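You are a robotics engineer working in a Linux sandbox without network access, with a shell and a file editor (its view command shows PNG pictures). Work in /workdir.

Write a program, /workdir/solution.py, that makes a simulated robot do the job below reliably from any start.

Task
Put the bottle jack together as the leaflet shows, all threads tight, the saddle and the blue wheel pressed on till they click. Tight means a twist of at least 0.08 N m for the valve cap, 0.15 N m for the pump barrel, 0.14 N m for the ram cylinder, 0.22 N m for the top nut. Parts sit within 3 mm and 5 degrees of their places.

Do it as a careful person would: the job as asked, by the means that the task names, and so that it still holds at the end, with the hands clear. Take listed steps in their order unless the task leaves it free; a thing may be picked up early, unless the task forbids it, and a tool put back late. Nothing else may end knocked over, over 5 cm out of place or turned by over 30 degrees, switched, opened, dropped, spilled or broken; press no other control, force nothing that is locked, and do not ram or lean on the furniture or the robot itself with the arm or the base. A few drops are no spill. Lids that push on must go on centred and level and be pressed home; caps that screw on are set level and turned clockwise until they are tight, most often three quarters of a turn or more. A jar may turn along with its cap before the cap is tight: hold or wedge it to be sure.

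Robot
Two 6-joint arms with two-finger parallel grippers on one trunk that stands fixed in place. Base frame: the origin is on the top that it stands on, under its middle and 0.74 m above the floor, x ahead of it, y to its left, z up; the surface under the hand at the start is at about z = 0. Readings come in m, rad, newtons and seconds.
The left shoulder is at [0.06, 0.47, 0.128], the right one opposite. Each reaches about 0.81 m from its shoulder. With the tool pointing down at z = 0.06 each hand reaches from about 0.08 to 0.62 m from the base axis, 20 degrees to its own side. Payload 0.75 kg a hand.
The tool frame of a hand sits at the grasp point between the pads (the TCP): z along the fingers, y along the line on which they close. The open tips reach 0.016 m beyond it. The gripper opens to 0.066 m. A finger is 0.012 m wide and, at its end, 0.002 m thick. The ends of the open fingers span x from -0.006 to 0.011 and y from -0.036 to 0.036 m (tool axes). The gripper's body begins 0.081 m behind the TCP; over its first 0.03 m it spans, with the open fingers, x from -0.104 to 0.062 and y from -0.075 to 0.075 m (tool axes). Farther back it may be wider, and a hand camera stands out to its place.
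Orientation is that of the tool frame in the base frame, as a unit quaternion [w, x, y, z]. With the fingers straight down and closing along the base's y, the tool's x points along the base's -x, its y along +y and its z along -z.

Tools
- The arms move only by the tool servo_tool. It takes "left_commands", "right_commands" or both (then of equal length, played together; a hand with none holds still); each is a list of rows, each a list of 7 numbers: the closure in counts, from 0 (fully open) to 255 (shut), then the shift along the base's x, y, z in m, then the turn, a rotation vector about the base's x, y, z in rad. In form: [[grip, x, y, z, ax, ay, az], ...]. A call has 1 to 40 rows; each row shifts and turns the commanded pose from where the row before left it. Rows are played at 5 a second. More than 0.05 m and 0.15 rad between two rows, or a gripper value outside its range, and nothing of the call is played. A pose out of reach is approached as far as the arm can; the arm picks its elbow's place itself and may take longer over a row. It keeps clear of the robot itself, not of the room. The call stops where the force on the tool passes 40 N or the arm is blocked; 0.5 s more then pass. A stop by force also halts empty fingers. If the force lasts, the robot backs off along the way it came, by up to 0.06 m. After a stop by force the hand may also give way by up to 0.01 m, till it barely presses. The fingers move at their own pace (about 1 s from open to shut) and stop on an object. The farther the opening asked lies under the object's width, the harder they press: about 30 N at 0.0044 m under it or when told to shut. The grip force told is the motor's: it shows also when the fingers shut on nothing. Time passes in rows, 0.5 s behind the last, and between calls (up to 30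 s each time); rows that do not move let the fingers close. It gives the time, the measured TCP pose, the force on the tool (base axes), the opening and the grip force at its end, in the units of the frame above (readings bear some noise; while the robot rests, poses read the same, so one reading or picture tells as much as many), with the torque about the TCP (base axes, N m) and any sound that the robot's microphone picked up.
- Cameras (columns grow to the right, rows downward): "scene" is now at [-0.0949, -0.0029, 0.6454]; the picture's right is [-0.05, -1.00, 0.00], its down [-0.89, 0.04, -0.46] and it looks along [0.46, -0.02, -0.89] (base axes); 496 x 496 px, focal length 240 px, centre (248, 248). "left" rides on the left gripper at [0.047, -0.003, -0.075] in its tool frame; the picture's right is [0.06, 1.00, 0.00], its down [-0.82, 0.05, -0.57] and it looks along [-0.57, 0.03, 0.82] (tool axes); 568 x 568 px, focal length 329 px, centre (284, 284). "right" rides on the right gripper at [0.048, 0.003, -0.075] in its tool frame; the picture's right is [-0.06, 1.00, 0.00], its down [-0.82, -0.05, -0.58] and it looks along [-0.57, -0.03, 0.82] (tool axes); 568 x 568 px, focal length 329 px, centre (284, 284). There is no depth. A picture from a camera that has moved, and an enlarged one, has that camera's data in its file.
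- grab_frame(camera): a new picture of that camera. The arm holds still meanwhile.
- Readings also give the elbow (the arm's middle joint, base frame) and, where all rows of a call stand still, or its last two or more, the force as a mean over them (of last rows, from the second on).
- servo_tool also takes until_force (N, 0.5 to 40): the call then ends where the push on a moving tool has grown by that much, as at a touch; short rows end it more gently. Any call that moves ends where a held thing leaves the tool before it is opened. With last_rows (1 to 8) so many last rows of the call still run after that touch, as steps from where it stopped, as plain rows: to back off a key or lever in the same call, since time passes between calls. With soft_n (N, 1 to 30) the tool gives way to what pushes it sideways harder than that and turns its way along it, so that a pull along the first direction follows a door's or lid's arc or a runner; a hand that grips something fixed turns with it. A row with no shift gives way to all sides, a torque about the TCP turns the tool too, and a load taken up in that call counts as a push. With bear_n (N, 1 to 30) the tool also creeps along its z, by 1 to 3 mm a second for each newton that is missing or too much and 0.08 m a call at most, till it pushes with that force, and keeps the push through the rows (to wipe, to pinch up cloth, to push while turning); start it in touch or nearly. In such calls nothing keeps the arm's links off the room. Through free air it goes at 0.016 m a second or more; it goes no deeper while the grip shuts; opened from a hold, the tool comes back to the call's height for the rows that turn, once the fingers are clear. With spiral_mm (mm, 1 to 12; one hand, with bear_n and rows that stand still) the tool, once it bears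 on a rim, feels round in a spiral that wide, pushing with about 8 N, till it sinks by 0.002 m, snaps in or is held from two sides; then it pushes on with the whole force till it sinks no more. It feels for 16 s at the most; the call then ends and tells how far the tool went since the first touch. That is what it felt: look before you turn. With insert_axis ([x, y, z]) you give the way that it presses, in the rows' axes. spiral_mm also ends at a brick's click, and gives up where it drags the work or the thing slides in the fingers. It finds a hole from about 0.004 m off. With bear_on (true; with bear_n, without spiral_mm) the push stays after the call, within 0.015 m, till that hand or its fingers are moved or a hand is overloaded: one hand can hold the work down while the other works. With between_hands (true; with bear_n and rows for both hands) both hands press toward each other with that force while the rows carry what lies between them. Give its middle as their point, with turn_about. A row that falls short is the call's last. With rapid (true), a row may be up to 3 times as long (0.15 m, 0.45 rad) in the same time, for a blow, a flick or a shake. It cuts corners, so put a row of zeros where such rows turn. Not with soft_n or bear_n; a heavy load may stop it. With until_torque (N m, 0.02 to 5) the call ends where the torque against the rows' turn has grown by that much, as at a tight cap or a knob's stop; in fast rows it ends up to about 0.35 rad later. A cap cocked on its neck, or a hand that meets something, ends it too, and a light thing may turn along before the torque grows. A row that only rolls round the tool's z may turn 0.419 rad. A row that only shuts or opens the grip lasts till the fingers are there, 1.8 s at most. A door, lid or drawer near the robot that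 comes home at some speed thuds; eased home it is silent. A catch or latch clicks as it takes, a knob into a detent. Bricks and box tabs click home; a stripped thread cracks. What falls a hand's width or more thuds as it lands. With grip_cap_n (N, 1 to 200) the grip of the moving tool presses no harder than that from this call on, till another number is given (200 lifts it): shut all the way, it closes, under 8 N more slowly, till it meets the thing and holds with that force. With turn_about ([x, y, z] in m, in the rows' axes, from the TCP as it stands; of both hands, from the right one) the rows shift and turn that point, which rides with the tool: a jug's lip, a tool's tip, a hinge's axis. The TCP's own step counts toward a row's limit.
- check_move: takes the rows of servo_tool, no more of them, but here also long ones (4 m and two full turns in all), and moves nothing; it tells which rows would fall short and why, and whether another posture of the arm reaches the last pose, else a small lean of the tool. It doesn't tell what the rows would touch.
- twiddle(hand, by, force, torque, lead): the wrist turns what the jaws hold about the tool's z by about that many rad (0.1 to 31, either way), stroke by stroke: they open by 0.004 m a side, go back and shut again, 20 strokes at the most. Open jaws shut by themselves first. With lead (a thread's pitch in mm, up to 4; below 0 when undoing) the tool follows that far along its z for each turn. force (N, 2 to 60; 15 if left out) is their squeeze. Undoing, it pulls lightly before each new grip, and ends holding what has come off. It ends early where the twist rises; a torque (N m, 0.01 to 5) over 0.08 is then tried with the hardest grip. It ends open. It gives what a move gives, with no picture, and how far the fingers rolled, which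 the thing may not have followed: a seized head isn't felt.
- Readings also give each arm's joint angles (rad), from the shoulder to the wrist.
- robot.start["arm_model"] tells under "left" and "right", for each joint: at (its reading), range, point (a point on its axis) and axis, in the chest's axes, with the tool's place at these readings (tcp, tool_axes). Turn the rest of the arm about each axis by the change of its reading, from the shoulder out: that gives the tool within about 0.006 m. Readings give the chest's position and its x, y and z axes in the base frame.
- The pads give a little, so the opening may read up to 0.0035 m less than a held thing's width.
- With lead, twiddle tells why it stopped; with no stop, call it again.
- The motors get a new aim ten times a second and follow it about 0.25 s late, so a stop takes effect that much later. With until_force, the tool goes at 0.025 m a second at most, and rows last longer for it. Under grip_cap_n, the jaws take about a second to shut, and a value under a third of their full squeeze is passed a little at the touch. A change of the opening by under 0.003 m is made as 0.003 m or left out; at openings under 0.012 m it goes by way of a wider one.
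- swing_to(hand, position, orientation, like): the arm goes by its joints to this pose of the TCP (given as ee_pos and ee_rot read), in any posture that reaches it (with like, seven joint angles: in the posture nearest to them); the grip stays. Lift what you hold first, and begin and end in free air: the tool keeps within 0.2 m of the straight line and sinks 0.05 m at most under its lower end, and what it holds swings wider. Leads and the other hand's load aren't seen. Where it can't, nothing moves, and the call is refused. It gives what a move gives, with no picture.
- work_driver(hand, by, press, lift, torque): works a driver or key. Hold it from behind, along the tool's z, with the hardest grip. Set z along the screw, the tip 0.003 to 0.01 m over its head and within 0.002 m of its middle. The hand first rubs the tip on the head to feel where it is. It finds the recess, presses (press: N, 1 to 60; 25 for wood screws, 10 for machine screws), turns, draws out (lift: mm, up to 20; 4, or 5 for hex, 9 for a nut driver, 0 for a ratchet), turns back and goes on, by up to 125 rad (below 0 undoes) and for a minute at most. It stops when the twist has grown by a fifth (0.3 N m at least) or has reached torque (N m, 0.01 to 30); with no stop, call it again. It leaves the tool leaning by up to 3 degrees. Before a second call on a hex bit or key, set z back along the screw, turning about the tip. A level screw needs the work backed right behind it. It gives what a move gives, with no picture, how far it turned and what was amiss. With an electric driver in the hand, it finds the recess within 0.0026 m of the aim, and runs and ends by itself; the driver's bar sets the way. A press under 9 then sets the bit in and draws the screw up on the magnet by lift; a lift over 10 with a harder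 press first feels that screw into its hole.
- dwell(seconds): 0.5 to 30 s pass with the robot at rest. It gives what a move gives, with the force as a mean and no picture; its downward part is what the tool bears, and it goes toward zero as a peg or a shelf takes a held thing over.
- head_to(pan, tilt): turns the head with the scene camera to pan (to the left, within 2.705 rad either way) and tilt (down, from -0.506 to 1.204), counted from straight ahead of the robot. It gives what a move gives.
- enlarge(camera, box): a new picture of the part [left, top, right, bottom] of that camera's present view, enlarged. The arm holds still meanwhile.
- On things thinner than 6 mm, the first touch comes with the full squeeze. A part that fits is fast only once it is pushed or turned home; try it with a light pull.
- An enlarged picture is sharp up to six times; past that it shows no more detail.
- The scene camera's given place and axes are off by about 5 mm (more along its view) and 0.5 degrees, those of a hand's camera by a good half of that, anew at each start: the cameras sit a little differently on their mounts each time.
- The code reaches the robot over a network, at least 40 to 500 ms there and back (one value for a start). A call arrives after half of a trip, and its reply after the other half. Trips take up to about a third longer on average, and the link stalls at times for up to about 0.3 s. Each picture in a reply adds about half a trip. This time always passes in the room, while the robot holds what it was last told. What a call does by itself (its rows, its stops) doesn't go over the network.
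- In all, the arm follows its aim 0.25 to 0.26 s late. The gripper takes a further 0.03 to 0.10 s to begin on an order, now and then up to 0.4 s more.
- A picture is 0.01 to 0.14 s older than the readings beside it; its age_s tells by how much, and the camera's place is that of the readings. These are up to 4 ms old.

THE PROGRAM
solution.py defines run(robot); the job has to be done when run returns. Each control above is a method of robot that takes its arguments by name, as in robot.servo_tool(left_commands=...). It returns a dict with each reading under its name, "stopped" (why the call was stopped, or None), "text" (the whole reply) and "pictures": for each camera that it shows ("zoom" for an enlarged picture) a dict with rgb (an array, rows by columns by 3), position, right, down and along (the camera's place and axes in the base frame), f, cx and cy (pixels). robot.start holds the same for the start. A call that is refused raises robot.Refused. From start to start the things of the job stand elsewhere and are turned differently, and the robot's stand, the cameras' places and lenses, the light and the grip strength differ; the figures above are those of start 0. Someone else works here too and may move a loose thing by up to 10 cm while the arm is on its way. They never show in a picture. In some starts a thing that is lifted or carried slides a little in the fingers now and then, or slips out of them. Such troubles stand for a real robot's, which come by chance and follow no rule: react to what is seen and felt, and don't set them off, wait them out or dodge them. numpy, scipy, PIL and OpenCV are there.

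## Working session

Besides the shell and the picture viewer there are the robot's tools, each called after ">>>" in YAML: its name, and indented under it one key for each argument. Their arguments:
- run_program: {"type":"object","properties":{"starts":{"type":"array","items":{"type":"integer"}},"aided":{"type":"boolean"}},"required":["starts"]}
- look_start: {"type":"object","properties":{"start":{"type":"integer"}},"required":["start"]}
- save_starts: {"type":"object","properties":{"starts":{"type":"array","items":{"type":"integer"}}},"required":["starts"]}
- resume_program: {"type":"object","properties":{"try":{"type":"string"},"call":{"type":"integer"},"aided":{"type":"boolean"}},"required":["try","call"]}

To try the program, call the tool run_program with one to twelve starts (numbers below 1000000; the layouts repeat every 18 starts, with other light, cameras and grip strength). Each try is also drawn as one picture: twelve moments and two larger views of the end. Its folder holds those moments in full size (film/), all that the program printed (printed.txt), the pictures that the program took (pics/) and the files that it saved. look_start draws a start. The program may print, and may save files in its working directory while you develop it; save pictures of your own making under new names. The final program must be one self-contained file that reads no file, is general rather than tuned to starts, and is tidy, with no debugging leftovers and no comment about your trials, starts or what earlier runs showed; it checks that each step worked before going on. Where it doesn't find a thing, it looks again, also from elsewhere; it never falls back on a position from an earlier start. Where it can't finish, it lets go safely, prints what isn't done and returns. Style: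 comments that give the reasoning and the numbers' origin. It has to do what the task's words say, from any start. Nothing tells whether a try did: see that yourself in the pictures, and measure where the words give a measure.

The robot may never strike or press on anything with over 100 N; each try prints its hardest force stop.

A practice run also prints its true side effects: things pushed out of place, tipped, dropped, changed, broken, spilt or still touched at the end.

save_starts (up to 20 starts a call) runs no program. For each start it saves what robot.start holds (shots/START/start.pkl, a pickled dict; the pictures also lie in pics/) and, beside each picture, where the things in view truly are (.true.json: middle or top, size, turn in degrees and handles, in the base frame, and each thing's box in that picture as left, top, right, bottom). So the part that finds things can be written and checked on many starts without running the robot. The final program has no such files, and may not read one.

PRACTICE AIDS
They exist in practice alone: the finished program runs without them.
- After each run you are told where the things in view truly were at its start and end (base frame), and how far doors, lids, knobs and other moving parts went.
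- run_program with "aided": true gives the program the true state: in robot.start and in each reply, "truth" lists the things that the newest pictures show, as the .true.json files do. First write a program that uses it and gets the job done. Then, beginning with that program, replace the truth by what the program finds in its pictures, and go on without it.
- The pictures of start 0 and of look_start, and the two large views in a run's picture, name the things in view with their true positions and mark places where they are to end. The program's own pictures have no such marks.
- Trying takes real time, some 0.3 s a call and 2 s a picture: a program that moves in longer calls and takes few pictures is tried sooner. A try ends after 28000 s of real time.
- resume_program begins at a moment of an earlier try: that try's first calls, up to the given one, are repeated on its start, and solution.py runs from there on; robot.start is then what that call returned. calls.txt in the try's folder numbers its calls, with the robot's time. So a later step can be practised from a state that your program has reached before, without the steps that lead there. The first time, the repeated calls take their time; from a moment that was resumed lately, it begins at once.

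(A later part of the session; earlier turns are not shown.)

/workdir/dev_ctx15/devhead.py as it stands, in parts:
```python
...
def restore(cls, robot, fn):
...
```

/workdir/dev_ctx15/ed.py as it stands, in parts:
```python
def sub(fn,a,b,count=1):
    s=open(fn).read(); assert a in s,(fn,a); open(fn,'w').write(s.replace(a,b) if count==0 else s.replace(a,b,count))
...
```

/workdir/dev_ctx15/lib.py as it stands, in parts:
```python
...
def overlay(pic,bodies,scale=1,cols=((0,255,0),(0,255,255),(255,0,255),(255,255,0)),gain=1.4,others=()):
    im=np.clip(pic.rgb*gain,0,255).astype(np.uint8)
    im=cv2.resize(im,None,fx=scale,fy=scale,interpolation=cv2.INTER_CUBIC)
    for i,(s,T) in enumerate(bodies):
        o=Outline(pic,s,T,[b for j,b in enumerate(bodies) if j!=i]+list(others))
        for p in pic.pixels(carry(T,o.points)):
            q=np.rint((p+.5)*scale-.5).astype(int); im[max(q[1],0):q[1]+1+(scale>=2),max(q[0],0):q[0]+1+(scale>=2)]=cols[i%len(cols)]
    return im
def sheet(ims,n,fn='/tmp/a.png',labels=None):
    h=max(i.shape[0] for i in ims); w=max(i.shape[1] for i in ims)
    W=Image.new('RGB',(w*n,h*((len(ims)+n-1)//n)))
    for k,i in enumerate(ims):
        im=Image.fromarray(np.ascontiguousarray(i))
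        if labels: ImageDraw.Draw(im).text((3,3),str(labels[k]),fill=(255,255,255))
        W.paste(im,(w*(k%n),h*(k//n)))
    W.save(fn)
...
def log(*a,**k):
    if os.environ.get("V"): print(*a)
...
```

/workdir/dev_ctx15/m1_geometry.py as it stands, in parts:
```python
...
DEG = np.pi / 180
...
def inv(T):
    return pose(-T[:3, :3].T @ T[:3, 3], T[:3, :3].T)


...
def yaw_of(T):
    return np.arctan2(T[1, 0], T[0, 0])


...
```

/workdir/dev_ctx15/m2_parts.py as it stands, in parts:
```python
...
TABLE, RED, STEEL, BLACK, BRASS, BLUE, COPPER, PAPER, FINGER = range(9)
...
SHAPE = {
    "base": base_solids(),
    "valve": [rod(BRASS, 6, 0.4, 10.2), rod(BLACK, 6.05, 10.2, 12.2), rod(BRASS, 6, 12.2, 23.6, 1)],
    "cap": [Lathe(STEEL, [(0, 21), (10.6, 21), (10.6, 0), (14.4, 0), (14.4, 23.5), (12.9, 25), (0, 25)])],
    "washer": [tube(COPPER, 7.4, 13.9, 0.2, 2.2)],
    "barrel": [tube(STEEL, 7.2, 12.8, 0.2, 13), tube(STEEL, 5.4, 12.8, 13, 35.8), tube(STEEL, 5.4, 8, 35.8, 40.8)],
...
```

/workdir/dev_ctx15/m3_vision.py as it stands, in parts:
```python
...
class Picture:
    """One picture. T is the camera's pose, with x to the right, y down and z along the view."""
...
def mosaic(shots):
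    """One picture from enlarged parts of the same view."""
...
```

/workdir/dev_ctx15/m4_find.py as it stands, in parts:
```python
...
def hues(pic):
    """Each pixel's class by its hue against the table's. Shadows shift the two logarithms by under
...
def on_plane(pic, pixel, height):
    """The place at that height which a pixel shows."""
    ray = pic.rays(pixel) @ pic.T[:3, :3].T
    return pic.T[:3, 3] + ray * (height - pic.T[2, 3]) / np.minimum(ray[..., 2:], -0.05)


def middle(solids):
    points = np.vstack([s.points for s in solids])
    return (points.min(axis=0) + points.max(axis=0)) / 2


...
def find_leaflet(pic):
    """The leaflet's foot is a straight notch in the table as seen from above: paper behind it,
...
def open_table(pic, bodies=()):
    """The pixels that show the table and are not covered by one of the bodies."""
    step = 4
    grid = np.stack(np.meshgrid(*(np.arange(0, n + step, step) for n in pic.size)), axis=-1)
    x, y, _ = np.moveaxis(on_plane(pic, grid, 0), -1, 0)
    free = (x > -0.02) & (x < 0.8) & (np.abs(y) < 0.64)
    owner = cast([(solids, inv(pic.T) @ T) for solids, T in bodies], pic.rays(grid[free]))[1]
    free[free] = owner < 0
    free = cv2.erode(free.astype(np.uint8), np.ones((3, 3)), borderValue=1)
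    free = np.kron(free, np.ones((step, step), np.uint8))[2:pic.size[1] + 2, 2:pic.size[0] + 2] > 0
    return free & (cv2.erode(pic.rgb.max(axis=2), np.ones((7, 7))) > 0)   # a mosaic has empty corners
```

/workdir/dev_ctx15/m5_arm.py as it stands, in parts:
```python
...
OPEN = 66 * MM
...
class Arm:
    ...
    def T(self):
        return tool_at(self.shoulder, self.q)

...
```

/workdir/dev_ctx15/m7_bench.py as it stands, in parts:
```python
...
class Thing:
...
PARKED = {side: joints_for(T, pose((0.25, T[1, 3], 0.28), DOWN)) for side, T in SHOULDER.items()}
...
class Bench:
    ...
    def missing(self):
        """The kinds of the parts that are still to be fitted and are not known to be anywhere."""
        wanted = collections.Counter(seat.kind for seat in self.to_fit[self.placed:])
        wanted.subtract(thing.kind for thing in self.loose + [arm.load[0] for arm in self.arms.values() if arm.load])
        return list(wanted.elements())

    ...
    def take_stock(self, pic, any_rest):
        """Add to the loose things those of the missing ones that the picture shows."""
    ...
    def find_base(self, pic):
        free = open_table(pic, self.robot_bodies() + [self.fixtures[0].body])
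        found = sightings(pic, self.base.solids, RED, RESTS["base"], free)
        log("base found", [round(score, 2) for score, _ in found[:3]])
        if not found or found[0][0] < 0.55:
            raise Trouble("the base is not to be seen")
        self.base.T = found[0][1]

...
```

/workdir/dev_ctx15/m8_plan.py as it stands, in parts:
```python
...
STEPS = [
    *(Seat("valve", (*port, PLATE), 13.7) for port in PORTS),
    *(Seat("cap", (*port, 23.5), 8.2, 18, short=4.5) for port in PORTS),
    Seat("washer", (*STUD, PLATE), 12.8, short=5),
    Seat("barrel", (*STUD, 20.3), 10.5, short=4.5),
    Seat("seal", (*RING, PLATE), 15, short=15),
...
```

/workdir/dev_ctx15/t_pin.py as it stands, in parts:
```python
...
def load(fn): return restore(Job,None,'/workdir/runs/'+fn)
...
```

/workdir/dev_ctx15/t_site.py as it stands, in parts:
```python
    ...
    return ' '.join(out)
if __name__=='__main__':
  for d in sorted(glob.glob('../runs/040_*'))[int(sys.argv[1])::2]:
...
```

```bash
cd /workdir/dev; cat lib.py; cat m3*.py | sed -n 1,70p; ls /workdir/runs/054_start138/pics | head -20; grep -n "leaflet\|rack" m2*.py
```

```text
import glob,os,pickle,sys,time
from PIL import Image, ImageDraw
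_d=os.path.dirname(os.path.abspath(__file__))
def source(): return ''.join(open(f).read() for f in sorted(glob.glob(_d+'/m[0-9]*.py')))
for _f in sorted(glob.glob(_d+'/m[0-9]*.py')): exec(compile(open(_f).read(),_f,'exec'))
np.set_printoptions(precision=2,suppress=True,linewidth=170)
def overlay(pic,bodies,scale=1,cols=((0,255,0),(0,255,255),(255,0,255),(255,255,0)),gain=1.4,others=()):
    im=np.clip(pic.rgb*gain,0,255).astype(np.uint8)
    im=cv2.resize(im,None,fx=scale,fy=scale,interpolation=cv2.INTER_CUBIC)
    for i,(s,T) in enumerate(bodies):
        o=Outline(pic,s,T,[b for j,b in enumerate(bodies) if j!=i]+list(others))
        for p in pic.pixels(carry(T,o.points)):
            q=np.rint((p+.5)*scale-.5).astype(int); im[max(q[1],0):q[1]+1+(scale>=2),max(q[0],0):q[0]+1+(scale>=2)]=cols[i%len(cols)]
    return im
def sheet(ims,n,fn='/tmp/a.png',labels=None):
    h=max(i.shape[0] for i in ims); w=max(i.shape[1] for i in ims)
    W=Image.new('RGB',(w*n,h*((len(ims)+n-1)//n)))
    for k,i in enumerate(ims):
        im=Image.fromarray(np.ascontiguousarray(i))
        if labels: ImageDraw.Draw(im).text((3,3),str(labels[k]),fill=(255,255,255))
        W.paste(im,(w*(k%n),h*(k//n)))
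    W.save(fn)
exec(open(_d+'/devhead.py').read())
def log(*a,**k):
    if os.environ.get("V"): print(*a)
def unpack(d):
    T=d['T']; p=Picture(dict(rgb=d['rgb'],f=d['f'],cx=d['centre'][0]+.5,cy=d['centre'][1]+.5,right=T[:3,0],down=T[:3,1],along=T[:3,2],position=T[:3,3])); p.read=d['read']; return p
def entries(run):
    f=open(glob.glob(f'{_d}/../runs/{run}*/log.pkl')[0],'rb'); out=[]
    while True:
        try: e=pickle.load(f)
        except EOFError: return out
        out.append({k:(unpack(v) if isinstance(v,dict) and 'rgb' in v else v) for k,v in e.items()})
def calls(run,a=0,b=10**9):
    f=open(glob.glob(f'{_d}/../runs/{run}*/calls.pkl')[0],'rb'); out=[]
    while True:
        try: c=pickle.load(f)
        except EOFError: return out
        if c[0]>b: return out
        if c[0]>=a: out.append(c)
def rot_of(r,side):
    w,*x=r[side+'_ee_rot']; return Rotation.from_quat([*x,w]).as_matrix()


# ---------------------------------------------------------------- pictures and edges

class Picture:
    """One picture. T is the camera's pose, with x to the right, y down and z along the view."""

    def __init__(self, shot):
        self.raw = shot["rgb"]  # DEV
        self.rgb = cv2.GaussianBlur(shot["rgb"].astype(np.float32), (0, 0), 0.7)
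        self.f, self.centre = shot["f"], np.array([shot["cx"], shot["cy"]]) - 0.5
        axes = Rotation.from_matrix(np.c_[shot["right"], shot["down"], shot["along"]])
        self.T = pose(shot["position"], axes.as_matrix())
        self.size = np.array(self.rgb.shape[1::-1])
        self.hues, self.level = None, 100   # the pixels' classes and the table's brightness, once worked out

    def pixels(self, points):
        """Where points, given in the camera's axes, are in the picture."""
        return points[..., :2] / np.maximum(points[..., 2:], 1e-3) * self.f + self.centre

    def rays(self, pixels):
        flat = (np.asarray(pixels, float) - self.centre) / self.f
        return unit(np.concatenate([flat, np.ones(flat.shape[:-1] + (1,))], axis=-1))

    def inside(self, pixels, margin=3):
        return np.all((pixels > margin) & (pixels < self.size - 1 - margin), axis=-1)

    def colours(self, pixels):
        pixels = pixels.astype(np.float32)
        return cv2.remap(self.rgb, pixels[..., 0], pixels[..., 1], cv2.INTER_LINEAR,
                         borderMode=cv2.BORDER_REPLICATE)


class Outline:
    """The edges of one body that the camera should see, given what hides it."""

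    def __init__(self, pic, solids, T, others=()):
        points, tangents = map(np.vstack, zip(*(s.edges(inv(T)[:3, 3]) for s in solids)))
        seen = carry(T, points)
        at = pic.pixels(seen)
        along = pic.pixels(seen + 0.1 * MM * tangents @ T[:3, :3].T) - at
        # An edge that points at the camera has no direction in the picture.
        keep = np.flatnonzero(pic.inside(at) & (seen[:, 2] > 0.02)
                              & (np.linalg.norm(along, axis=1) > 0.2 * 0.1 * MM * pic.f / seen[:, 2]))
        at, normal = at[keep], unit(along[keep])[:, ::-1] * [1, -1]
        depth = np.linalg.norm(seen[keep], axis=1)
        aside = normal * (0.25 * MM * pic.f / depth)[:, None]
        bodies = [(solids, T), *others]
        (far0, own0, stuff0, n0), (far1, own1, stuff1, n1) = (
            cast(bodies, pic.rays(at + s * aside)) for s in (-1, 1))
        free0, free1 = far0 > depth - 2.5 * MM, far1 > depth - 2.5 * MM
        # Beside the outline of a round wall, the body itself comes well before the edge.
        visible = ((own0 == 0) & (free1 | free0 & (own1 == 0))) | ((own1 == 0) & free0)
        with np.errstate(invalid="ignore"):
            gap = np.abs(far0 - far1) > 3 * MM
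        unlike = stuff0 != stuff1
        crease = np.sum(n0 * n1, axis=1) < np.cos(25 * DEG)
        use = visible & (unlike | gap | crease)
        self.index, self.points, self.normal = keep[use], points[keep[use]], normal[use]
        self.sides = np.c_[stuff0, stuff1][use]
        # Faces of one stuff differ by shading alone, which is less sure than a change of stuff.
        self.weight = np.where(unlike, 1.0, np.where(gap, 0.6, 0.35))[use]


def contrast(pic, outline, at, reach):
    """How much of an edge there is at each step across the outline, within reach pixels.
    Shadows change brightness but hardly the hue, so a change of hue counts more."""
    steps = np.arange(-reach - 1, reach + 2)
    across = at[:, None] + steps[:, None] * outline.normal[:, None]
    along = (outline.normal[:, ::-1] * [1, -1])[:, None]
000_left.json
000_left.png
000_right.json
000_right.png
000_scene.json
000_scene.png
005_scene.json
005_scene.png
006_zoom.json
006_zoom.png
007_zoom.json
007_zoom.png
008_zoom.json
008_zoom.png
009_zoom.json
009_zoom.png
010_zoom.json
010_zoom.png
011_zoom.json
011_zoom.png
76:    # The rack, about its inner seal: the board, two rails under each seal, the washer's peg and a socket.
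77:    "rack": [box(TABLE, -112, 117, -40, 40, 0, 6), *(box(TABLE, x - 3, x + 3, -35, 35, 6, 16) for x in (-93, -67, -13, 13)),
80:    "leaflet": [Block(PAPER, [(0, -210, 0), (150, -210, 0), (150, 210, 0), (0, 210, 0)],
141:# The gripper's body, its camera, the bracket across from that, and the wrist, in the tool's axes.
```

View /workdir/runs/054_start138/film.png

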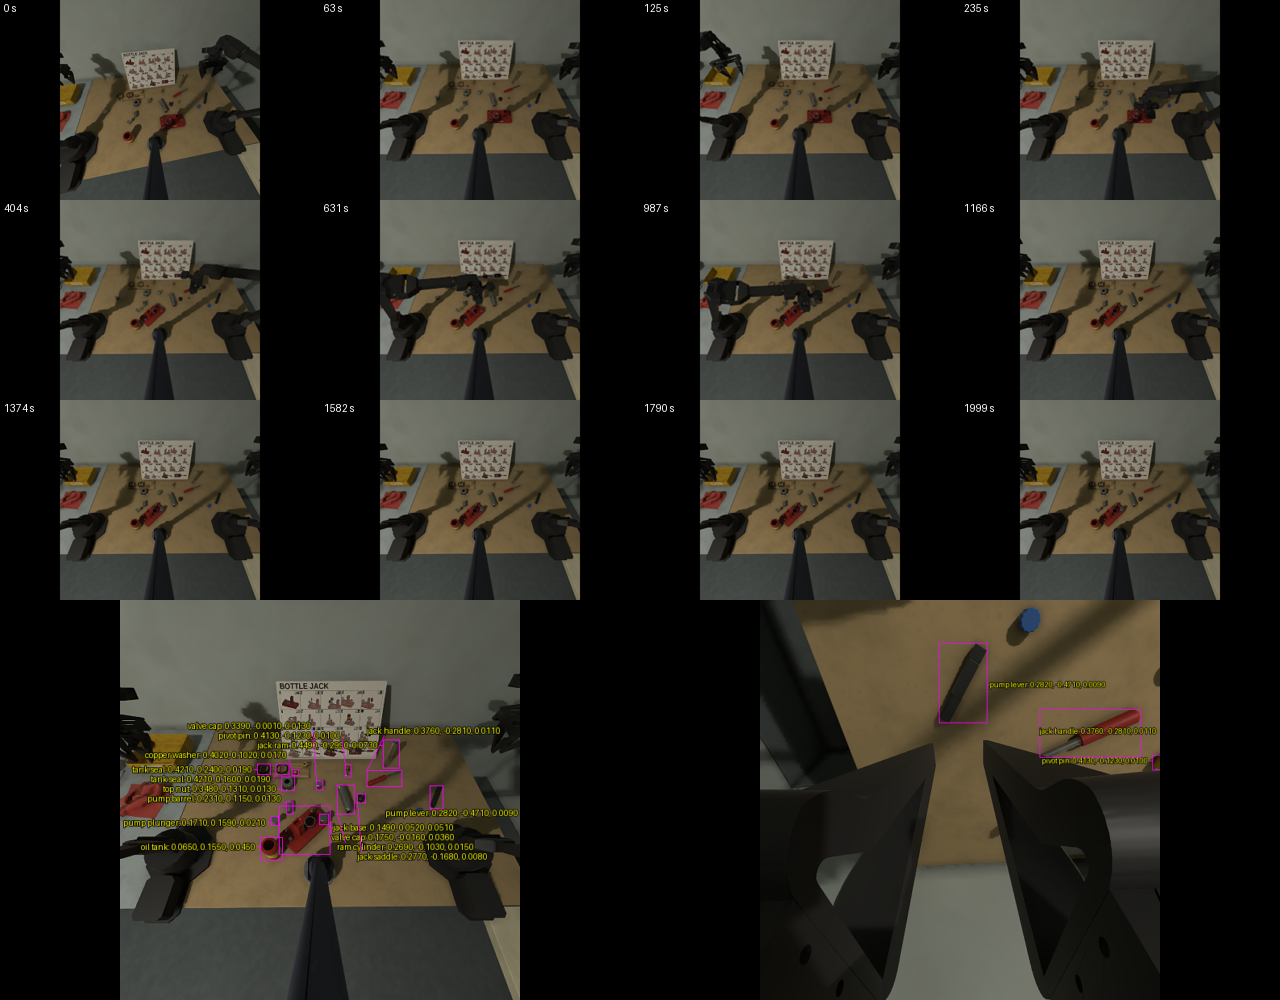

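```bash
cd /workdir/dev; export OMP_NUM_THREADS=1; cat devhead.py | sed -n 1,200p | grep -n "def \|class " ; cat > /tmp/t.py <<'E'
from lib import *
import json
import glob
def shot(run,n):
    f=glob.glob(f'/workdir/runs/{run}/pics/{n:03d}_*.png')[0]
    d=json.load(open(f[:-4]+'.json'))
    return d
print(shot('054_start138',5))
d=pickle.load(open('/workdir/runs/054_start138/state_placed.pkl','rb'))
print(type(d), list(d)[:20] if hasattr(d,'__iter__') else '')
E
python3 - < /tmp/t.py; sed -n 76,84p m2*.py; cat t_fake.py | head -60
```

```text
6:def log(*a, **k):
14:def packed(p):
16:class Spy:
20:    def __init__(self, robot):
22:    def __getattr__(self, name):
24:        def g(**k):
37:def save(job, name):
40:    class P(pickle.Pickler):
41:        def persistent_id(self, o):
46:def restore(cls, robot, fn):
49:    class U(pickle.Unpickler):
50:        def persistent_load(self, p): return globals()[p[1]] if p[0] == 'cls' else job.arms[p[1]]
59:def truth_of(job, name):
65:def state(arm, tool, out, r=None):
69:def state2(arm, tool, out, r):
{'position': [-0.0918, -0.0001, 0.6484], 'right': [-0.0016, -1.0, 0.0], 'down': [-0.867, 0.0014, -0.4984], 'along': [0.4984, -0.0008, -0.867], 'f': 230.0, 'cx': 248.0, 'cy': 248.0, 'age_s': 0.026}
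    # The rack, about its inner seal: the board, two rails under each seal, the washer's peg and a socket.
    "rack": [box(TABLE, -112, 117, -40, 40, 0, 6), *(box(TABLE, x - 3, x + 3, -35, 35, 6, 16) for x in (-93, -67, -13, 13)),
             rod(TABLE, 10, 6, 16, at=(58, -17, 0)), rod(TABLE, 5, 16, 23, at=(58, -17, 0)), rod(TABLE, 11, 6, 32, at=(100, 22, 0))],
    # An A3 sheet on a stand that leans back by 30 degrees.
    "leaflet": [Block(PAPER, [(0, -210, 0), (150, -210, 0), (150, 210, 0), (0, 210, 0)],
                      [(148, -210, 257), (152, -210, 257), (152, 210, 257), (148, 210, 257)])],
}


"""Control-flow smoke test with a kinematic stand-in robot; vision is skipped."""
from lib import *
import traceback
class Fake:
    class Refused(Exception): pass
    def __init__(self,job):
        self.job=job; self.n=0; self.rows=0
        self.T={s:tool_at(SHOULDER[s],a.read) for s,a in job.arms.items()}; self.w={s:a.width for s,a in job.arms.items()}
        self.floor=0; self.turn=0
    def servo_tool(self,**k):
        self.n+=1; stopped=None
        for s in self.T:
            rows=k.get(s+'_commands',[])
            assert len(rows)<=40
            for r in rows:
                m=3 if k.get('rapid') else 1
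                assert np.linalg.norm(r[1:4])<=0.05*m and np.linalg.norm(r[4:])<=0.15*m,r
                assert 0<=r[0]<=255
                self.T[s]=pose(self.T[s][:3,3]+r[1:4],turn(r[4:])@self.T[s][:3,:3]); self.rows+=1
                self.w[s]=0.066*(1-r[0]/255) if r[0]<255 else HOLDS[self.kind()][0]*MM
            if rows and 'bear_n' in k and self.job.to_fit and self.job.arms[s].load:
                a=self.job.arms[s]; seat=self.job.to_fit[0]; out=self.job.base.T[:3,:3]@seat.way
                off=(a.T@a.load[1]-self.job.base.T@seat.entry)[:3,3]
                if np.linalg.norm(np.cross(off,out))<0.005: self.T[s]=shifted(self.T[s],-out*max(0,off@out-seat.short))
            if rows and 'until_torque' in k:
                self.turn+=1
                if self.turn>3:
                    stopped='stopped by torque'
                    for r in rows[::-1]: self.T[s]=pose(self.T[s][:3,3]-r[1:4],turn(r[4:]).T@self.T[s][:3,:3])
            elif 'bear_n' in k: self.turn=0
        out=dict(clock=self.rows*0.2+self.n*0.7,stopped=stopped,text='heard: snap' if k.get('bear_n',0)>15 else '')
        for s,T in self.T.items():
            x,y,z,w=Rotation.from_matrix(T[:3,:3]).as_quat()
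            out.update({s+'_ee_pos':T[:3,3],s+'_ee_rot':[w,x,y,z],s+'_width':self.w[s],s+'_force':[0,0,0],s+'_moment':np.zeros(3)})
        return out
    def kind(self): return self.cur
def setup(state):
    job=restore(Job,None,'/workdir/runs/'+state)
    for a in job.arms.values(): a.read=PARKED[a.side]-a.offsets; a.aim_afresh(); a.load=None
    r=Fake(job); job.robot=r
    for a in job.arms.values(): a.robot=r
    return job,r
Arm.look=lambda self:None
Hands.check_load=lambda self,arm,pic:False
Hands.check_seal=lambda self,arm,pic:bool(TW and TW.pop())
TW=[0,1,0,1]
CL=[0.3,0.8,0.8]
Hands.seal_in_hand=staticmethod(lambda arm,pic,held,tw,sl:(CL.pop() if CL else 0.3,held))
Hands.check_base=lambda self,arm,pic,earlier=None:self.base.T
def refind(self,arm,thing,tool):
    self.robot.cur=thing.kind; self.travel(arm,self.lookout(arm,thing,tool))
Hands.refind=refind
LIES=[]
Job.look_at=lambda self,seat,arm:(LIES.pop(0) if LIES and seat.kind=='seal' else np.eye(4))
H=[]
_p=Hands.press
def press(self,arm,tool,force,done=lambda:False):
    arm.step_to(shifted(tool,Z*0.004)); return H.pop(0) if H else 0.004
Hands.press=press
import libTraceback (most recent call last):
  File "<stdin>", line 9, in <module>
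_pickle.UnpicklingError: A load persistent id instruction was encountered, but no persistent_load function was specified.
```

```bash
cd /workdir/dev; export OMP_NUM_THREADS=1; cat > /tmp/t.py <<'E'
from lib import *
import json, glob
def scene(run):
    fs=sorted(glob.glob(f'/workdir/runs/{run}/pics/*_scene.png'))
    f=fs[1]
    d=json.load(open(f[:-4]+'.json')); d['rgb']=np.array(Image.open(f).convert('RGB'))
    return Picture(d)
for run in sorted(glob.glob('/workdir/runs/05[04]_*')):
    run=os.path.basename(run)
    p=scene(run); T=find_leaflet(p)
    print(run, T[:2,3]*1e3, yaw_of(T)/DEG, p.level)
p=scene('054_start138'); T=find_leaflet(p)
a=overlay(p,[(SHAPE['leaflet'],inv(p.T)@T)],scale=2,gain=2)
h=hues(p); pal=np.array([[120,120,120],[255,0,0],[255,255,0],[255,128,0],[0,0,255],[0,0,0],[255,255,255],[180,140,90],[0,255,0],[0,255,255],[255,0,255]],np.uint8)
print(STEEL,RED,BRASS,COPPER,BLUE,TABLE)
b=cv2.resize(pal[h],None,fx=2,fy=2,interpolation=0)
sheet([a[100:800],b[100:800]],2)
E
python3 - < /tmp/t.py
```

```text
050_start108 [484.9  -47.54] 1.0 89.53157
050_start110 [531.99   5.29] 1.0 85.518234
050_start111 [548. 116.] 0.0 92.87816
050_start112 [535.85 -13.35] -1.0 84.35226
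050_start113 [484.35 -15.55] 1.0 80.42173
050_start116 [488. 108.] 0.0 92.95904
050_start117 [523.92   9.15] 1.0 81.64114
050_start120 [484. -44.] 0.0 80.874405
050_start121 [538.47  61.25] -2.0 88.08455
050_start122 [476.  40.] 0.0 101.77788
050_start123 [538.29 126.62] -1.0 85.51
050_start124 [540.  12.] 0.0 80.75793
054_start131 [480.21  -7.62] 1.0 88.844536
054_start132 [548.13  -2.43] 1.0 97.90114
054_start133 [432.71  12.91] -2.0 88.122086
054_start136 [538.61  65.24] -2.0 86.639114
054_start137 [540.62  30.57] -1.0 82.11876
054_start138 [336.99 -86.48] 3.0 91.29724
054_start139 [548.  48.] 0.0 84.45289
054_start141 [542.15 118.56] -1.0 100.282425
054_start142 [532.  12.] 0.0 105.934494
054_start143 [528.24   2.44] 2.0 93.44986
054_start144 [484. -36.] 0.0 91.40935
054_start145 [480. -64.] 0.0 86.35349
2 1 4 6 5 0
```

View /tmp/a.png

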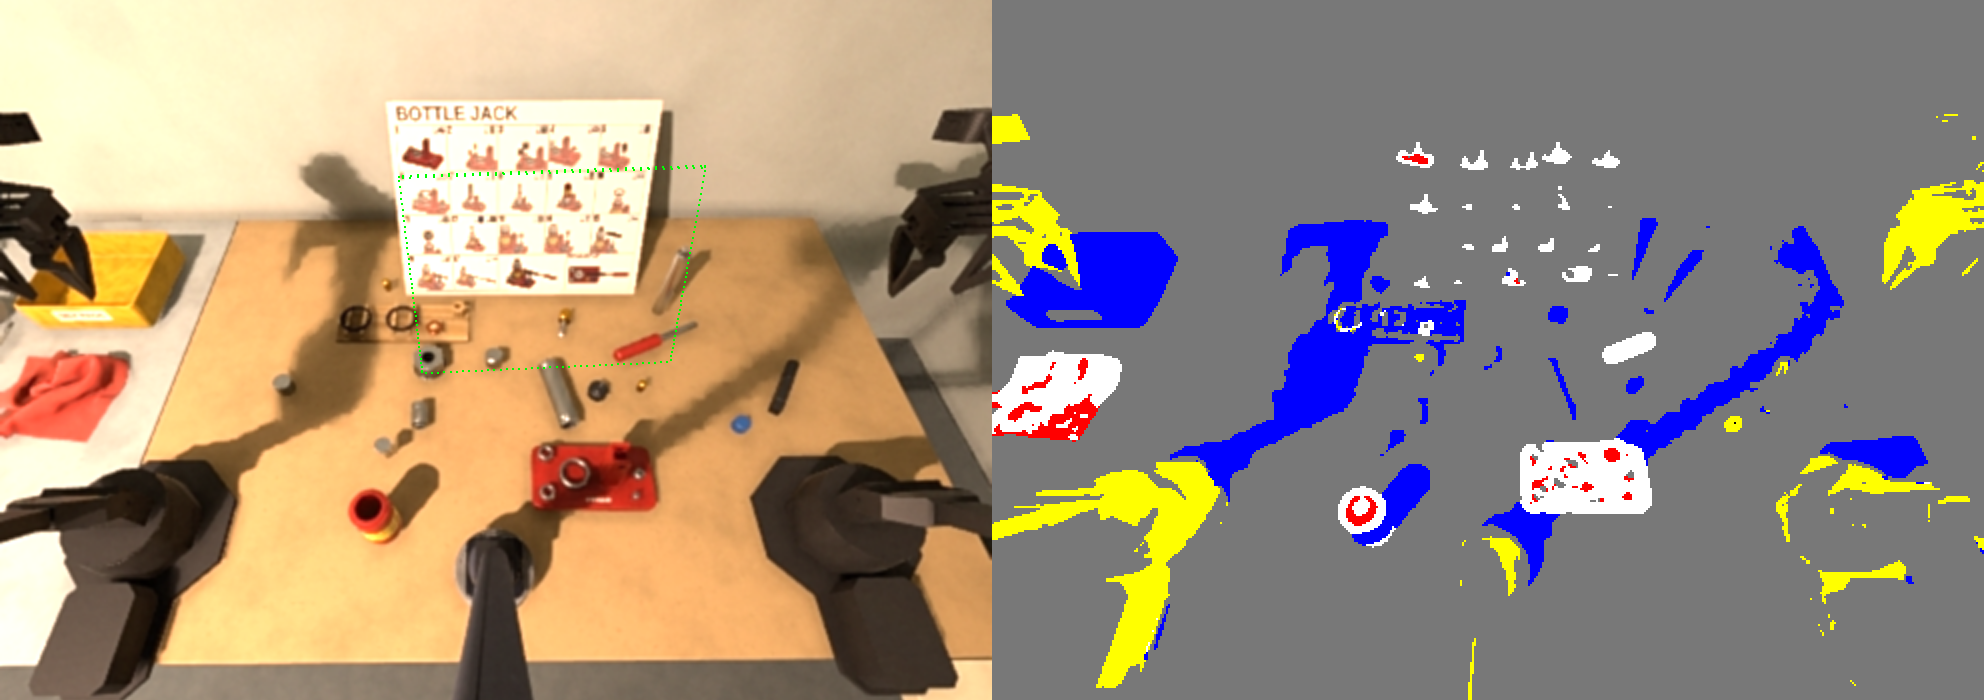

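```bash
cd /workdir/dev; export OMP_NUM_THREADS=1; cat > /tmp/t.py <<'E'
from lib import *
import json, glob
def load(f):
    d=json.load(open(f[:-4]+'.json')); d['rgb']=np.array(Image.open(f).convert('RGB'))
    return Picture(d)
def refs(pic):
    rgb = cv2.GaussianBlur(pic.rgb, (0, 0), 0.8) + 6
    red, blue = np.log(rgb[..., 0] / rgb[..., 1]), np.log(rgb[..., 2] / rgb[..., 1])
    r, b, lit = red[::3, ::3], blue[::3, ::3], rgb[::3, ::3, 1] > 35
    tan = lit & (r > -0.05) & (r < 0.45) & (b < -0.12) & (b > -0.85) & (r - b > 0.22)
    old=(np.median(r[tan]),np.median(b[tan]),np.median(pic.rgb[::3, ::3, 1][tan])) if tan.sum()>200 else (0,0,0)
    grid=np.stack(np.meshgrid(*(np.arange(0,n,3) for n in pic.size)),axis=-1)
    x,y,_=np.moveaxis(on_plane(pic,grid,0),-1,0)
    tan&=(x>-0.05)&(x<0.6)&(np.abs(y)<0.6)
    if tan.sum()>200:
        tan&=np.abs(r-b-np.percentile((r-b)[tan],70))<0.15
    new=(np.median(r[tan]),np.median(b[tan]),np.median(pic.rgb[::3, ::3, 1][tan])) if tan.sum()>200 else (0,0,0)
    return old+new
for run in sorted(glob.glob('/workdir/runs/05[04]_*')):
    s=os.path.basename(run)[4:]
    for cam in ('scene','zoom','left','right'):
        fs=sorted(glob.glob(f'{run}/pics/*_{cam}.png'))[1:]
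        fs=fs[::max(1,len(fs)//14)]
        if not fs: continue
        R=np.array([refs(load(f)) for f in fs])
        m=np.median(R,axis=0); do=np.abs(R[:,:2]-m[3:5]).max(axis=1); dn=np.abs(R[:,3:5]-m[3:5]).max(axis=1)
        s+=f' |{cam[0]} {m[3]:.2f} {m[4]:.2f} o{do.max():.2f} n{dn.max():.2f}'
    print(s)
E
time python3 - < /tmp/t.py
```

```text
start108 |s 0.19 -0.40 o0.00 n0.00 |z 0.19 -0.40 o0.01 n0.01 |l 0.18 -0.39 o0.01 n0.01 |r 0.20 -0.39 o0.01 n0.01
start110 |s 0.18 -0.39 o0.00 n0.00 |z 0.18 -0.39 o0.01 n0.01 |l 0.19 -0.38 o0.01 n0.01 |r 0.18 -0.39 o0.02 n0.02
start111 |s 0.14 -0.39 o0.00 n0.00 |z 0.14 -0.40 o0.01 n0.01 |l 0.12 -0.38 o0.01 n0.01 |r 0.11 -0.37 o0.01 n0.01
start112 |s 0.13 -0.39 o0.00 n0.00 |z 0.13 -0.39 o0.01 n0.01 |l 0.17 -0.42 o0.01 n0.01 |r 0.17 -0.40 o0.01 n0.01
start113 |s 0.10 -0.34 o0.00 n0.00 |z 0.10 -0.34 o0.01 n0.01 |l 0.14 -0.34 o0.02 n0.03 |r 0.13 -0.35 o0.02 n0.02
start116 |s 0.20 -0.40 o0.01 n0.00 |z 0.20 -0.40 o0.01 n0.01 |l 0.18 -0.39 o0.02 n0.03 |r 0.17 -0.41 o0.02 n0.03
start117 |s 0.16 -0.34 o0.00 n0.00 |z 0.16 -0.35 o0.01 n0.01 |l 0.15 -0.34 o0.02 n0.02 |r 0.17 -0.35 o0.01 n0.01
start120 |s 0.11 -0.30 o0.00 n0.00 |z 0.11 -0.30 o0.01 n0.01 |l 0.16 -0.32 o0.01 n0.01 |r 0.12 -0.31 o0.01 n0.01
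start121 |s 0.17 -0.40 o0.00 n0.00 |z 0.17 -0.40 o0.01 n0.01 |l 0.18 -0.38 o0.01 n0.01 |r 0.14 -0.38 o0.01 n0.01
start122 |s 0.13 -0.39 o0.00 n0.00 |z 0.13 -0.39 o0.01 n0.01 |l 0.15 -0.40 o0.01 n0.01 |r 0.12 -0.38 o0.01 n0.01
start123 |s 0.13 -0.32 o0.00 n0.00 |z 0.13 -0.32 o0.01 n0.01 |l 0.12 -0.33 o0.01 n0.01 |r 0.10 -0.30 o0.02 n0.02
start124 |s 0.15 -0.36 o0.00 n0.00 |z 0.15 -0.37 o0.01 n0.01 |l 0.12 -0.35 o0.01 n0.01 |r 0.13 -0.36 o0.01 n0.01
start131 |s 0.16 -0.40 o0.00 n0.00 |z 0.16 -0.41 o0.01 n0.01 |l 0.12 -0.37 o0.02 n0.01 |r 0.13 -0.38 o0.02 n0.02
start132 |s 0.14 -0.33 o0.00 n0.00 |z 0.14 -0.34 o0.01 n0.01 |l 0.13 -0.33 o0.01 n0.01 |r 0.15 -0.34 o0.01 n0.01
start133 |s 0.11 -0.34 o0.00 n0.00 |z 0.11 -0.35 o0.01 n0.01 |l 0.18 -0.35 o0.00 n0.01 |r 0.11 -0.32 o0.01 n0.01
start136 |s 0.19 -0.36 o0.00 n0.00 |z 0.20 -0.37 o0.01 n0.01 |l 0.15 -0.36 o0.01 n0.01 |r 0.16 -0.37 o0.01 n0.01
start137 |s 0.13 -0.33 o0.00 n0.00 |z 0.13 -0.34 o0.01 n0.01 |l 0.12 -0.34 o0.01 n0.01 |r 0.14 -0.36 o0.01 n0.01
start138 |s 0.31 -0.46 o0.27 n0.00 |z 0.31 -0.46 o0.30 n0.01 |l 0.19 -0.40 o0.01 n0.00 |r 0.17 -0.35 o0.01 n0.01
start139 |s 0.10 -0.31 o0.00 n0.00 |z 0.10 -0.32 o0.01 n0.01 |l 0.11 -0.31 o0.00 n0.00 |r 0.08 -0.29 o0.01 n0.01
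start141 |s 0.19 -0.39 o0.00 n0.00 |z 0.20 -0.39 o0.01 n0.01 |l 0.16 -0.35 o0.01 n0.01 |r 0.19 -0.37 o0.03 n0.02
start142 |s 0.08 -0.30 o0.00 n0.00 |z 0.08 -0.30 o0.01 n0.01 |l 0.14 -0.33 o0.02 n0.02 |r 0.10 -0.32 o0.01 n0.01
start143 |s 0.16 -0.37 o0.00 n0.00 |z 0.16 -0.37 o0.01 n0.01 |l 0.12 -0.34 o0.01 n0.01 |r 0.13 -0.34 o0.01 n0.01
start144 |s 0.10 -0.36 o0.00 n0.00 |z 0.10 -0.36 o0.01 n0.01 |l 0.12 -0.38 o0.02 n0.02 |r 0.12 -0.38 o0.01 n0.01
start145 |s 0.11 -0.31 o0.00 n0.00 |z 0.11 -0.31 o0.01 n0.01 |l 0.10 -0.30 o0.02 n0.02 |r 0.10 -0.30 o0.01 n0.01
real	0m33.965s
user	0m21.575s
sys	0m4.191s
```

```bash
cd /workdir/dev; export OMP_NUM_THREADS=1; [ -d ../dev_ctx16 ] || cp -r ../dev ../dev_ctx16; cat ed.py; cat > /tmp/e.py <<'E'
from ed import *
sub('m4_find.py','''        r, b, lit = red[::3, ::3], blue[::3, ::3], rgb[::3, ::3, 1] > 35
        tan = lit & (r > -0.05) & (r < 0.45) & (b < -0.12) & (b > -0.85) & (r - b > 0.22)
        if tan.sum() > 200:
            red, blue''','''        r, b, lit = red[::3, ::3], blue[::3, ::3], rgb[::3, ::3, 1] > 35
        tan = lit & on_table(pic, pic.grid(3), 0.6) & (r > -0.1) & (r < 0.55) & (b > -0.9) & (r - b > 0.12)
        if tan.sum() > 200:
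            # In a warm light, paper and steel pass for tan too, but the table is the more so.
            tan &= np.abs(r - b - np.percentile((r - b)[tan], 70)) < 0.15
            red, blue''')
sub('m4_find.py','''def middle(solids):''','''def on_table(pic, pixels, ahead=0.8):
    """Whether pixels look at the table, up to so far ahead of the robot."""
    x, y, _ = np.moveaxis(on_plane(pic, pixels, 0), -1, 0)
    return (x > -0.02) & (x < ahead) & (np.abs(y) < 0.64)


def middle(solids):''')
sub('m4_find.py','''    step = 4
    grid = np.stack(np.meshgrid(*(np.arange(0, n + step, step) for n in pic.size)), axis=-1)
    x, y, _ = np.moveaxis(on_plane(pic, grid, 0), -1, 0)
    free = (x > -0.02) & (x < 0.8) & (np.abs(y) < 0.64)
''','''    step = 4
    grid = pic.grid(step, beyond=step)
    free = on_table(pic, grid)
''')
sub('m3_vision.py','''    def inside(self, pixels, margin=3):''','''    def grid(self, step, beyond=0):
        """Every step-th pixel, row by row."""
        return np.stack(np.meshgrid(*(np.arange(0, n + beyond, step) for n in self.size)), axis=-1)

    def inside(self, pixels, margin=3):''')
E
python3 - < /tmp/e.py; grep -n "def mosaic" -A22 m3*.py; sed -n 1,80p devhead.py
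```

```text
def sub(fn,a,b,count=1):
    s=open(fn).read(); assert a in s,(fn,a); open(fn,'w').write(s.replace(a,b) if count==0 else s.replace(a,b,count))
def cut(fn,a,b,new):
    """replace from the start of a up to the start of b"""
    s=open(fn).read(); i=s.index(a); j=len(s) if b is None else s.index(b,i+1); open(fn,'w').write(s[:i]+new+s[j:])
131:def mosaic(shots):
132-    """One picture from enlarged parts of the same view."""
133-    cx, cy = max(s["cx"] for s in shots), max(s["cy"] for s in shots)
134-    corners = [(round(cx - s["cx"]), round(cy - s["cy"])) for s in shots]
135-    h, w = shots[0]["rgb"].shape[:2]
136-    rgb = np.zeros((max(y for _, y in corners) + h, max(x for x, _ in corners) + w, 3), np.uint8)
137-    for (x, y), shot in zip(corners, shots):
138-        rgb[y:y + h, x:x + w] = shot["rgb"]
139-    return Picture({**shots[0], "rgb": rgb, "cx": cx, "cy": cy})

# ---- dev only
import pickle, time, copy
LOG = []
np.set_printoptions(precision=2, suppress=True, linewidth=200)
def log(*a, **k):
    s = ' '.join(('%.3f' % x) if isinstance(x, (float, np.floating)) else str(x) for x in a)
    with open('log.txt', 'a') as f:
        f.write('[%d] ' % Spy.calls + s + '\n')
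    if k:
        k = {n: (packed(v) if isinstance(v, Picture) else v) for n, v in k.items()}
        with open('log.pkl', 'ab') as f:
            pickle.dump(dict(text=s, call=Spy.calls, **{'truth': Spy.truth, **k}), f)
def packed(p):
    return dict(rgb=p.raw, f=p.f, centre=p.centre, T=p.T, read=getattr(p, 'read', None))
class Spy:
    calls = 0
    t0 = time.time()
    truth = []
    def __init__(self, robot):
        self._r = robot; self.start = robot.start; self.Refused = robot.Refused
    def __getattr__(self, name):
        f = getattr(self._r, name)
        def g(**k):
            Spy.calls += 1
            if Spy.calls > 3600 or time.time() - Spy.t0 > 10000: raise SystemExit('dev guard')
            r = f(**k)
            if r.get('truth'): Spy.truth = r['truth']
            with open('calls.pkl', 'ab') as o: pickle.dump((Spy.calls, name, k, {n: v for n, v in r.items() if n not in ('pictures', 'truth', 'text')}), o)
            with open('replies.txt', 'a') as o:
                o.write('[%d] %s %s\n' % (Spy.calls, name, {n: (len(v) if 'commands' in n else v) for n, v in k.items()}))
                if name not in ('grab_frame', 'enlarge'):
                    side = k.get('hand') or ('left' if 'left_commands' in k else 'right')
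                    o.write('    ' + ' | '.join(l for l in r['text'].split('\n') if not l.startswith(('chest', 'head', 'left_' if side == 'right' else 'right_', side + '_j', side + '_el', side + '_ee_rot', side + ' joints'))) + '\n')
            return r
        return g
def save(job, name):
    st = dict(calls=Spy.calls, bench={k: v for k, v in job.__dict__.items() if k not in ('robot', 'arms')},
              arms={s: {k: v for k, v in a.__dict__.items() if k != 'robot'} for s, a in job.arms.items()})
    class P(pickle.Pickler):
        def persistent_id(self, o):
            if isinstance(o, type) and o.__name__ in ('Thing', 'Lathe', 'Block', 'Seat', 'Hold'): return ('cls', o.__name__)
            if isinstance(o, Arm): return ('arm', o.side)
    with open('state_%s.pkl' % name, 'wb') as f: P(f).dump(st)
    log('saved', name, 'wall %.0f cpu %.0f clock %.0f' % (time.time() - Spy.t0, time.process_time(), max(a.clock for a in job.arms.values())))
def restore(cls, robot, fn):
    job = cls.__new__(cls); job.robot = robot
    job.arms = {s: Arm.__new__(Arm) for s in SHOULDER}
    class U(pickle.Unpickler):
        def persistent_load(self, p): return globals()[p[1]] if p[0] == 'cls' else job.arms[p[1]]
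    st = U(open(fn, 'rb')).load()
    job.__dict__.update(st['bench']); Spy.calls = st['calls']
    job.to_fit = list(STEPS[len(STEPS) - len(job.to_fit):])
    job.__dict__.setdefault('lifted', set()); job.__dict__.setdefault('refuted', [])
    for t in job.loose: t.__dict__.setdefault('doubtful', False)
    for s, a in job.arms.items(): a.jolted = False; a.mishaps = []; a.__dict__.update(st['arms'][s]); a.robot = robot; a.hold = a.hold and Hold(*a.hold)
    return job

def truth_of(job, name):
    t = job.robot.grab_frame(camera='scene').get('truth', [])
    B = [x for x in t if x['name'] == 'jack base']
    if not B: return None
    B = pose([*B[0]['centre'][:2], 0], Z * B[0]['yaw'] * DEG)
    return [((carry(inv(B), x['centre']) * 1e3).round().tolist(), x['tilt'], x['yaw']) for x in t if name in x['name']]
def state(arm, tool, out, r=None):
    tip = arm.load[1][:3, 3]; d = carry(arm.T, tip) - carry(tool, tip)
    return 'left %.1f side %s tilt %s F %s w %.1f %s' % (d @ out * 1e3, (d - out * (d @ out)) * 1e3, turn_of(inv(tool) @ arm.T) / DEG, arm.force, arm.width * 1e3,
        '' if r is None else ' | '.join(l for l in r['text'].split('\n') if not l.startswith(('chest', 'head', 'left', 'right', 'clock'))))
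def state2(arm, tool, out, r):
    d = arm.T[:3, 3] - tool[:3, 3]
    return 'left %.1f side %s rot %.0f F %s w %.1f %s' % (d @ out * 1e3, (d - out * (d @ out))[:2] * 1e3, turn_of(inv(tool) @ arm.T)[2] / DEG, arm.force, arm.width * 1e3,
        ' | '.join(l for l in r['text'].split('\n') if not l.startswith(('chest', 'head', 'left', 'right', 'clock'))))
```

```bash
cd /workdir/dev; export OMP_NUM_THREADS=1; cat > t_cast.py <<'E'
from lib import *
import json, glob, sys
def shot(f,g):
    d=json.load(open(f[:-4]+'.json')); a=np.array(Image.open(f).convert('RGB')).astype(float)
    d['rgb']=np.clip(g(a),0,255).astype(np.uint8); return d
casts={'none':lambda a:a,'warm':lambda a:a*[1.14,1,0.88],'cold':lambda a:a*[0.88,1,1.14],'dark':lambda a:a*0.65}
def one(run):
    fs=sorted(glob.glob(run+'/pics/*_scene.png'))[1]; zs=sorted(glob.glob(run+'/pics/*_zoom.png'))[:7]
    s=os.path.basename(run); ref=None
    for name,g in casts.items():
        job=restore(Job,None,run+'/state_placed.pkl'); job.loose=[]; job.to_fit=list(STEPS); job.refuted=[]; job.lifted=set()
        for a in job.arms.values(): a.read=PARKED[a.side]-a.offsets; a.load=None; a.width=OPEN
        whole,close=Picture(shot(fs,g)),mosaic([shot(z,g) for z in zs])
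        job.fixtures=[Thing('leaflet',find_leaflet(whole))]
        try: job.find_base(close)
        except Trouble: s+=f' |{name} NOBASE'; continue
        job.take_stock(close,False)
        if ref is None: ref=job
        wrong=[t.kind for t in job.loose if not any(u.kind==t.kind and np.linalg.norm(u.centre-t.centre)<0.01 for u in ref.loose)]
        s+=f' |{name} {(job.fixtures[0].T[:2,3]*1e3).round() if ref is job else np.linalg.norm((job.fixtures[0].T-ref.fixtures[0].T)[:2,3]*1e3).round()} miss {job.missing()} other {wrong}'.replace("'",'').replace(' miss []','').replace(' other []','')
    return s
if __name__=='__main__':
    import multiprocessing as mp
    with mp.Pool(2) as p:
        for s in p.imap(one,sorted(glob.glob('/workdir/runs/'+sys.argv[1]))): print(s,flush=True)
E
time timeout 560 python3 t_cast.py '054_*'
```

```text
054_start131 |none [480.  -8.] |warm 0.0 |cold 0.0 |dark NOBASE
054_start132 |none NOBASE |warm NOBASE |cold NOBASE |dark NOBASE
054_start133 |none [433.  13.] miss [spring] |warm 0.0 miss [spring] other [valve] |cold 0.0 miss [spring] |dark 4.0 miss [spring]
054_start136 |none NOBASE |warm NOBASE |cold NOBASE |dark NOBASE
054_start137 |none NOBASE |warm NOBASE |cold NOBASE |dark NOBASE
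054_start138 |none [496. -48.] miss [spring] |warm 12.0 miss [spring] |cold 4.0 miss [spring] |dark 12.0 miss [spring]
054_start139 |none NOBASE |warm NOBASE |cold NOBASE |dark NOBASE
054_start141 |none NOBASE |warm NOBASE |cold NOBASE |dark NOBASE
054_start142 |none NOBASE |warm NOBASE |cold NOBASE |dark NOBASE
054_start143 |none NOBASE |warm NOBASE |cold NOBASE |dark NOBASE
054_start144 |none [484. -36.] |warm 0.0 |cold 0.0 |dark 4.0
054_start145 |none [480. -64.] |warm 0.0 other [valve] |cold 0.0 other [valve] |dark 0.0
real	2m36.248s
user	4m45.863s
sys	0m0.983s
```

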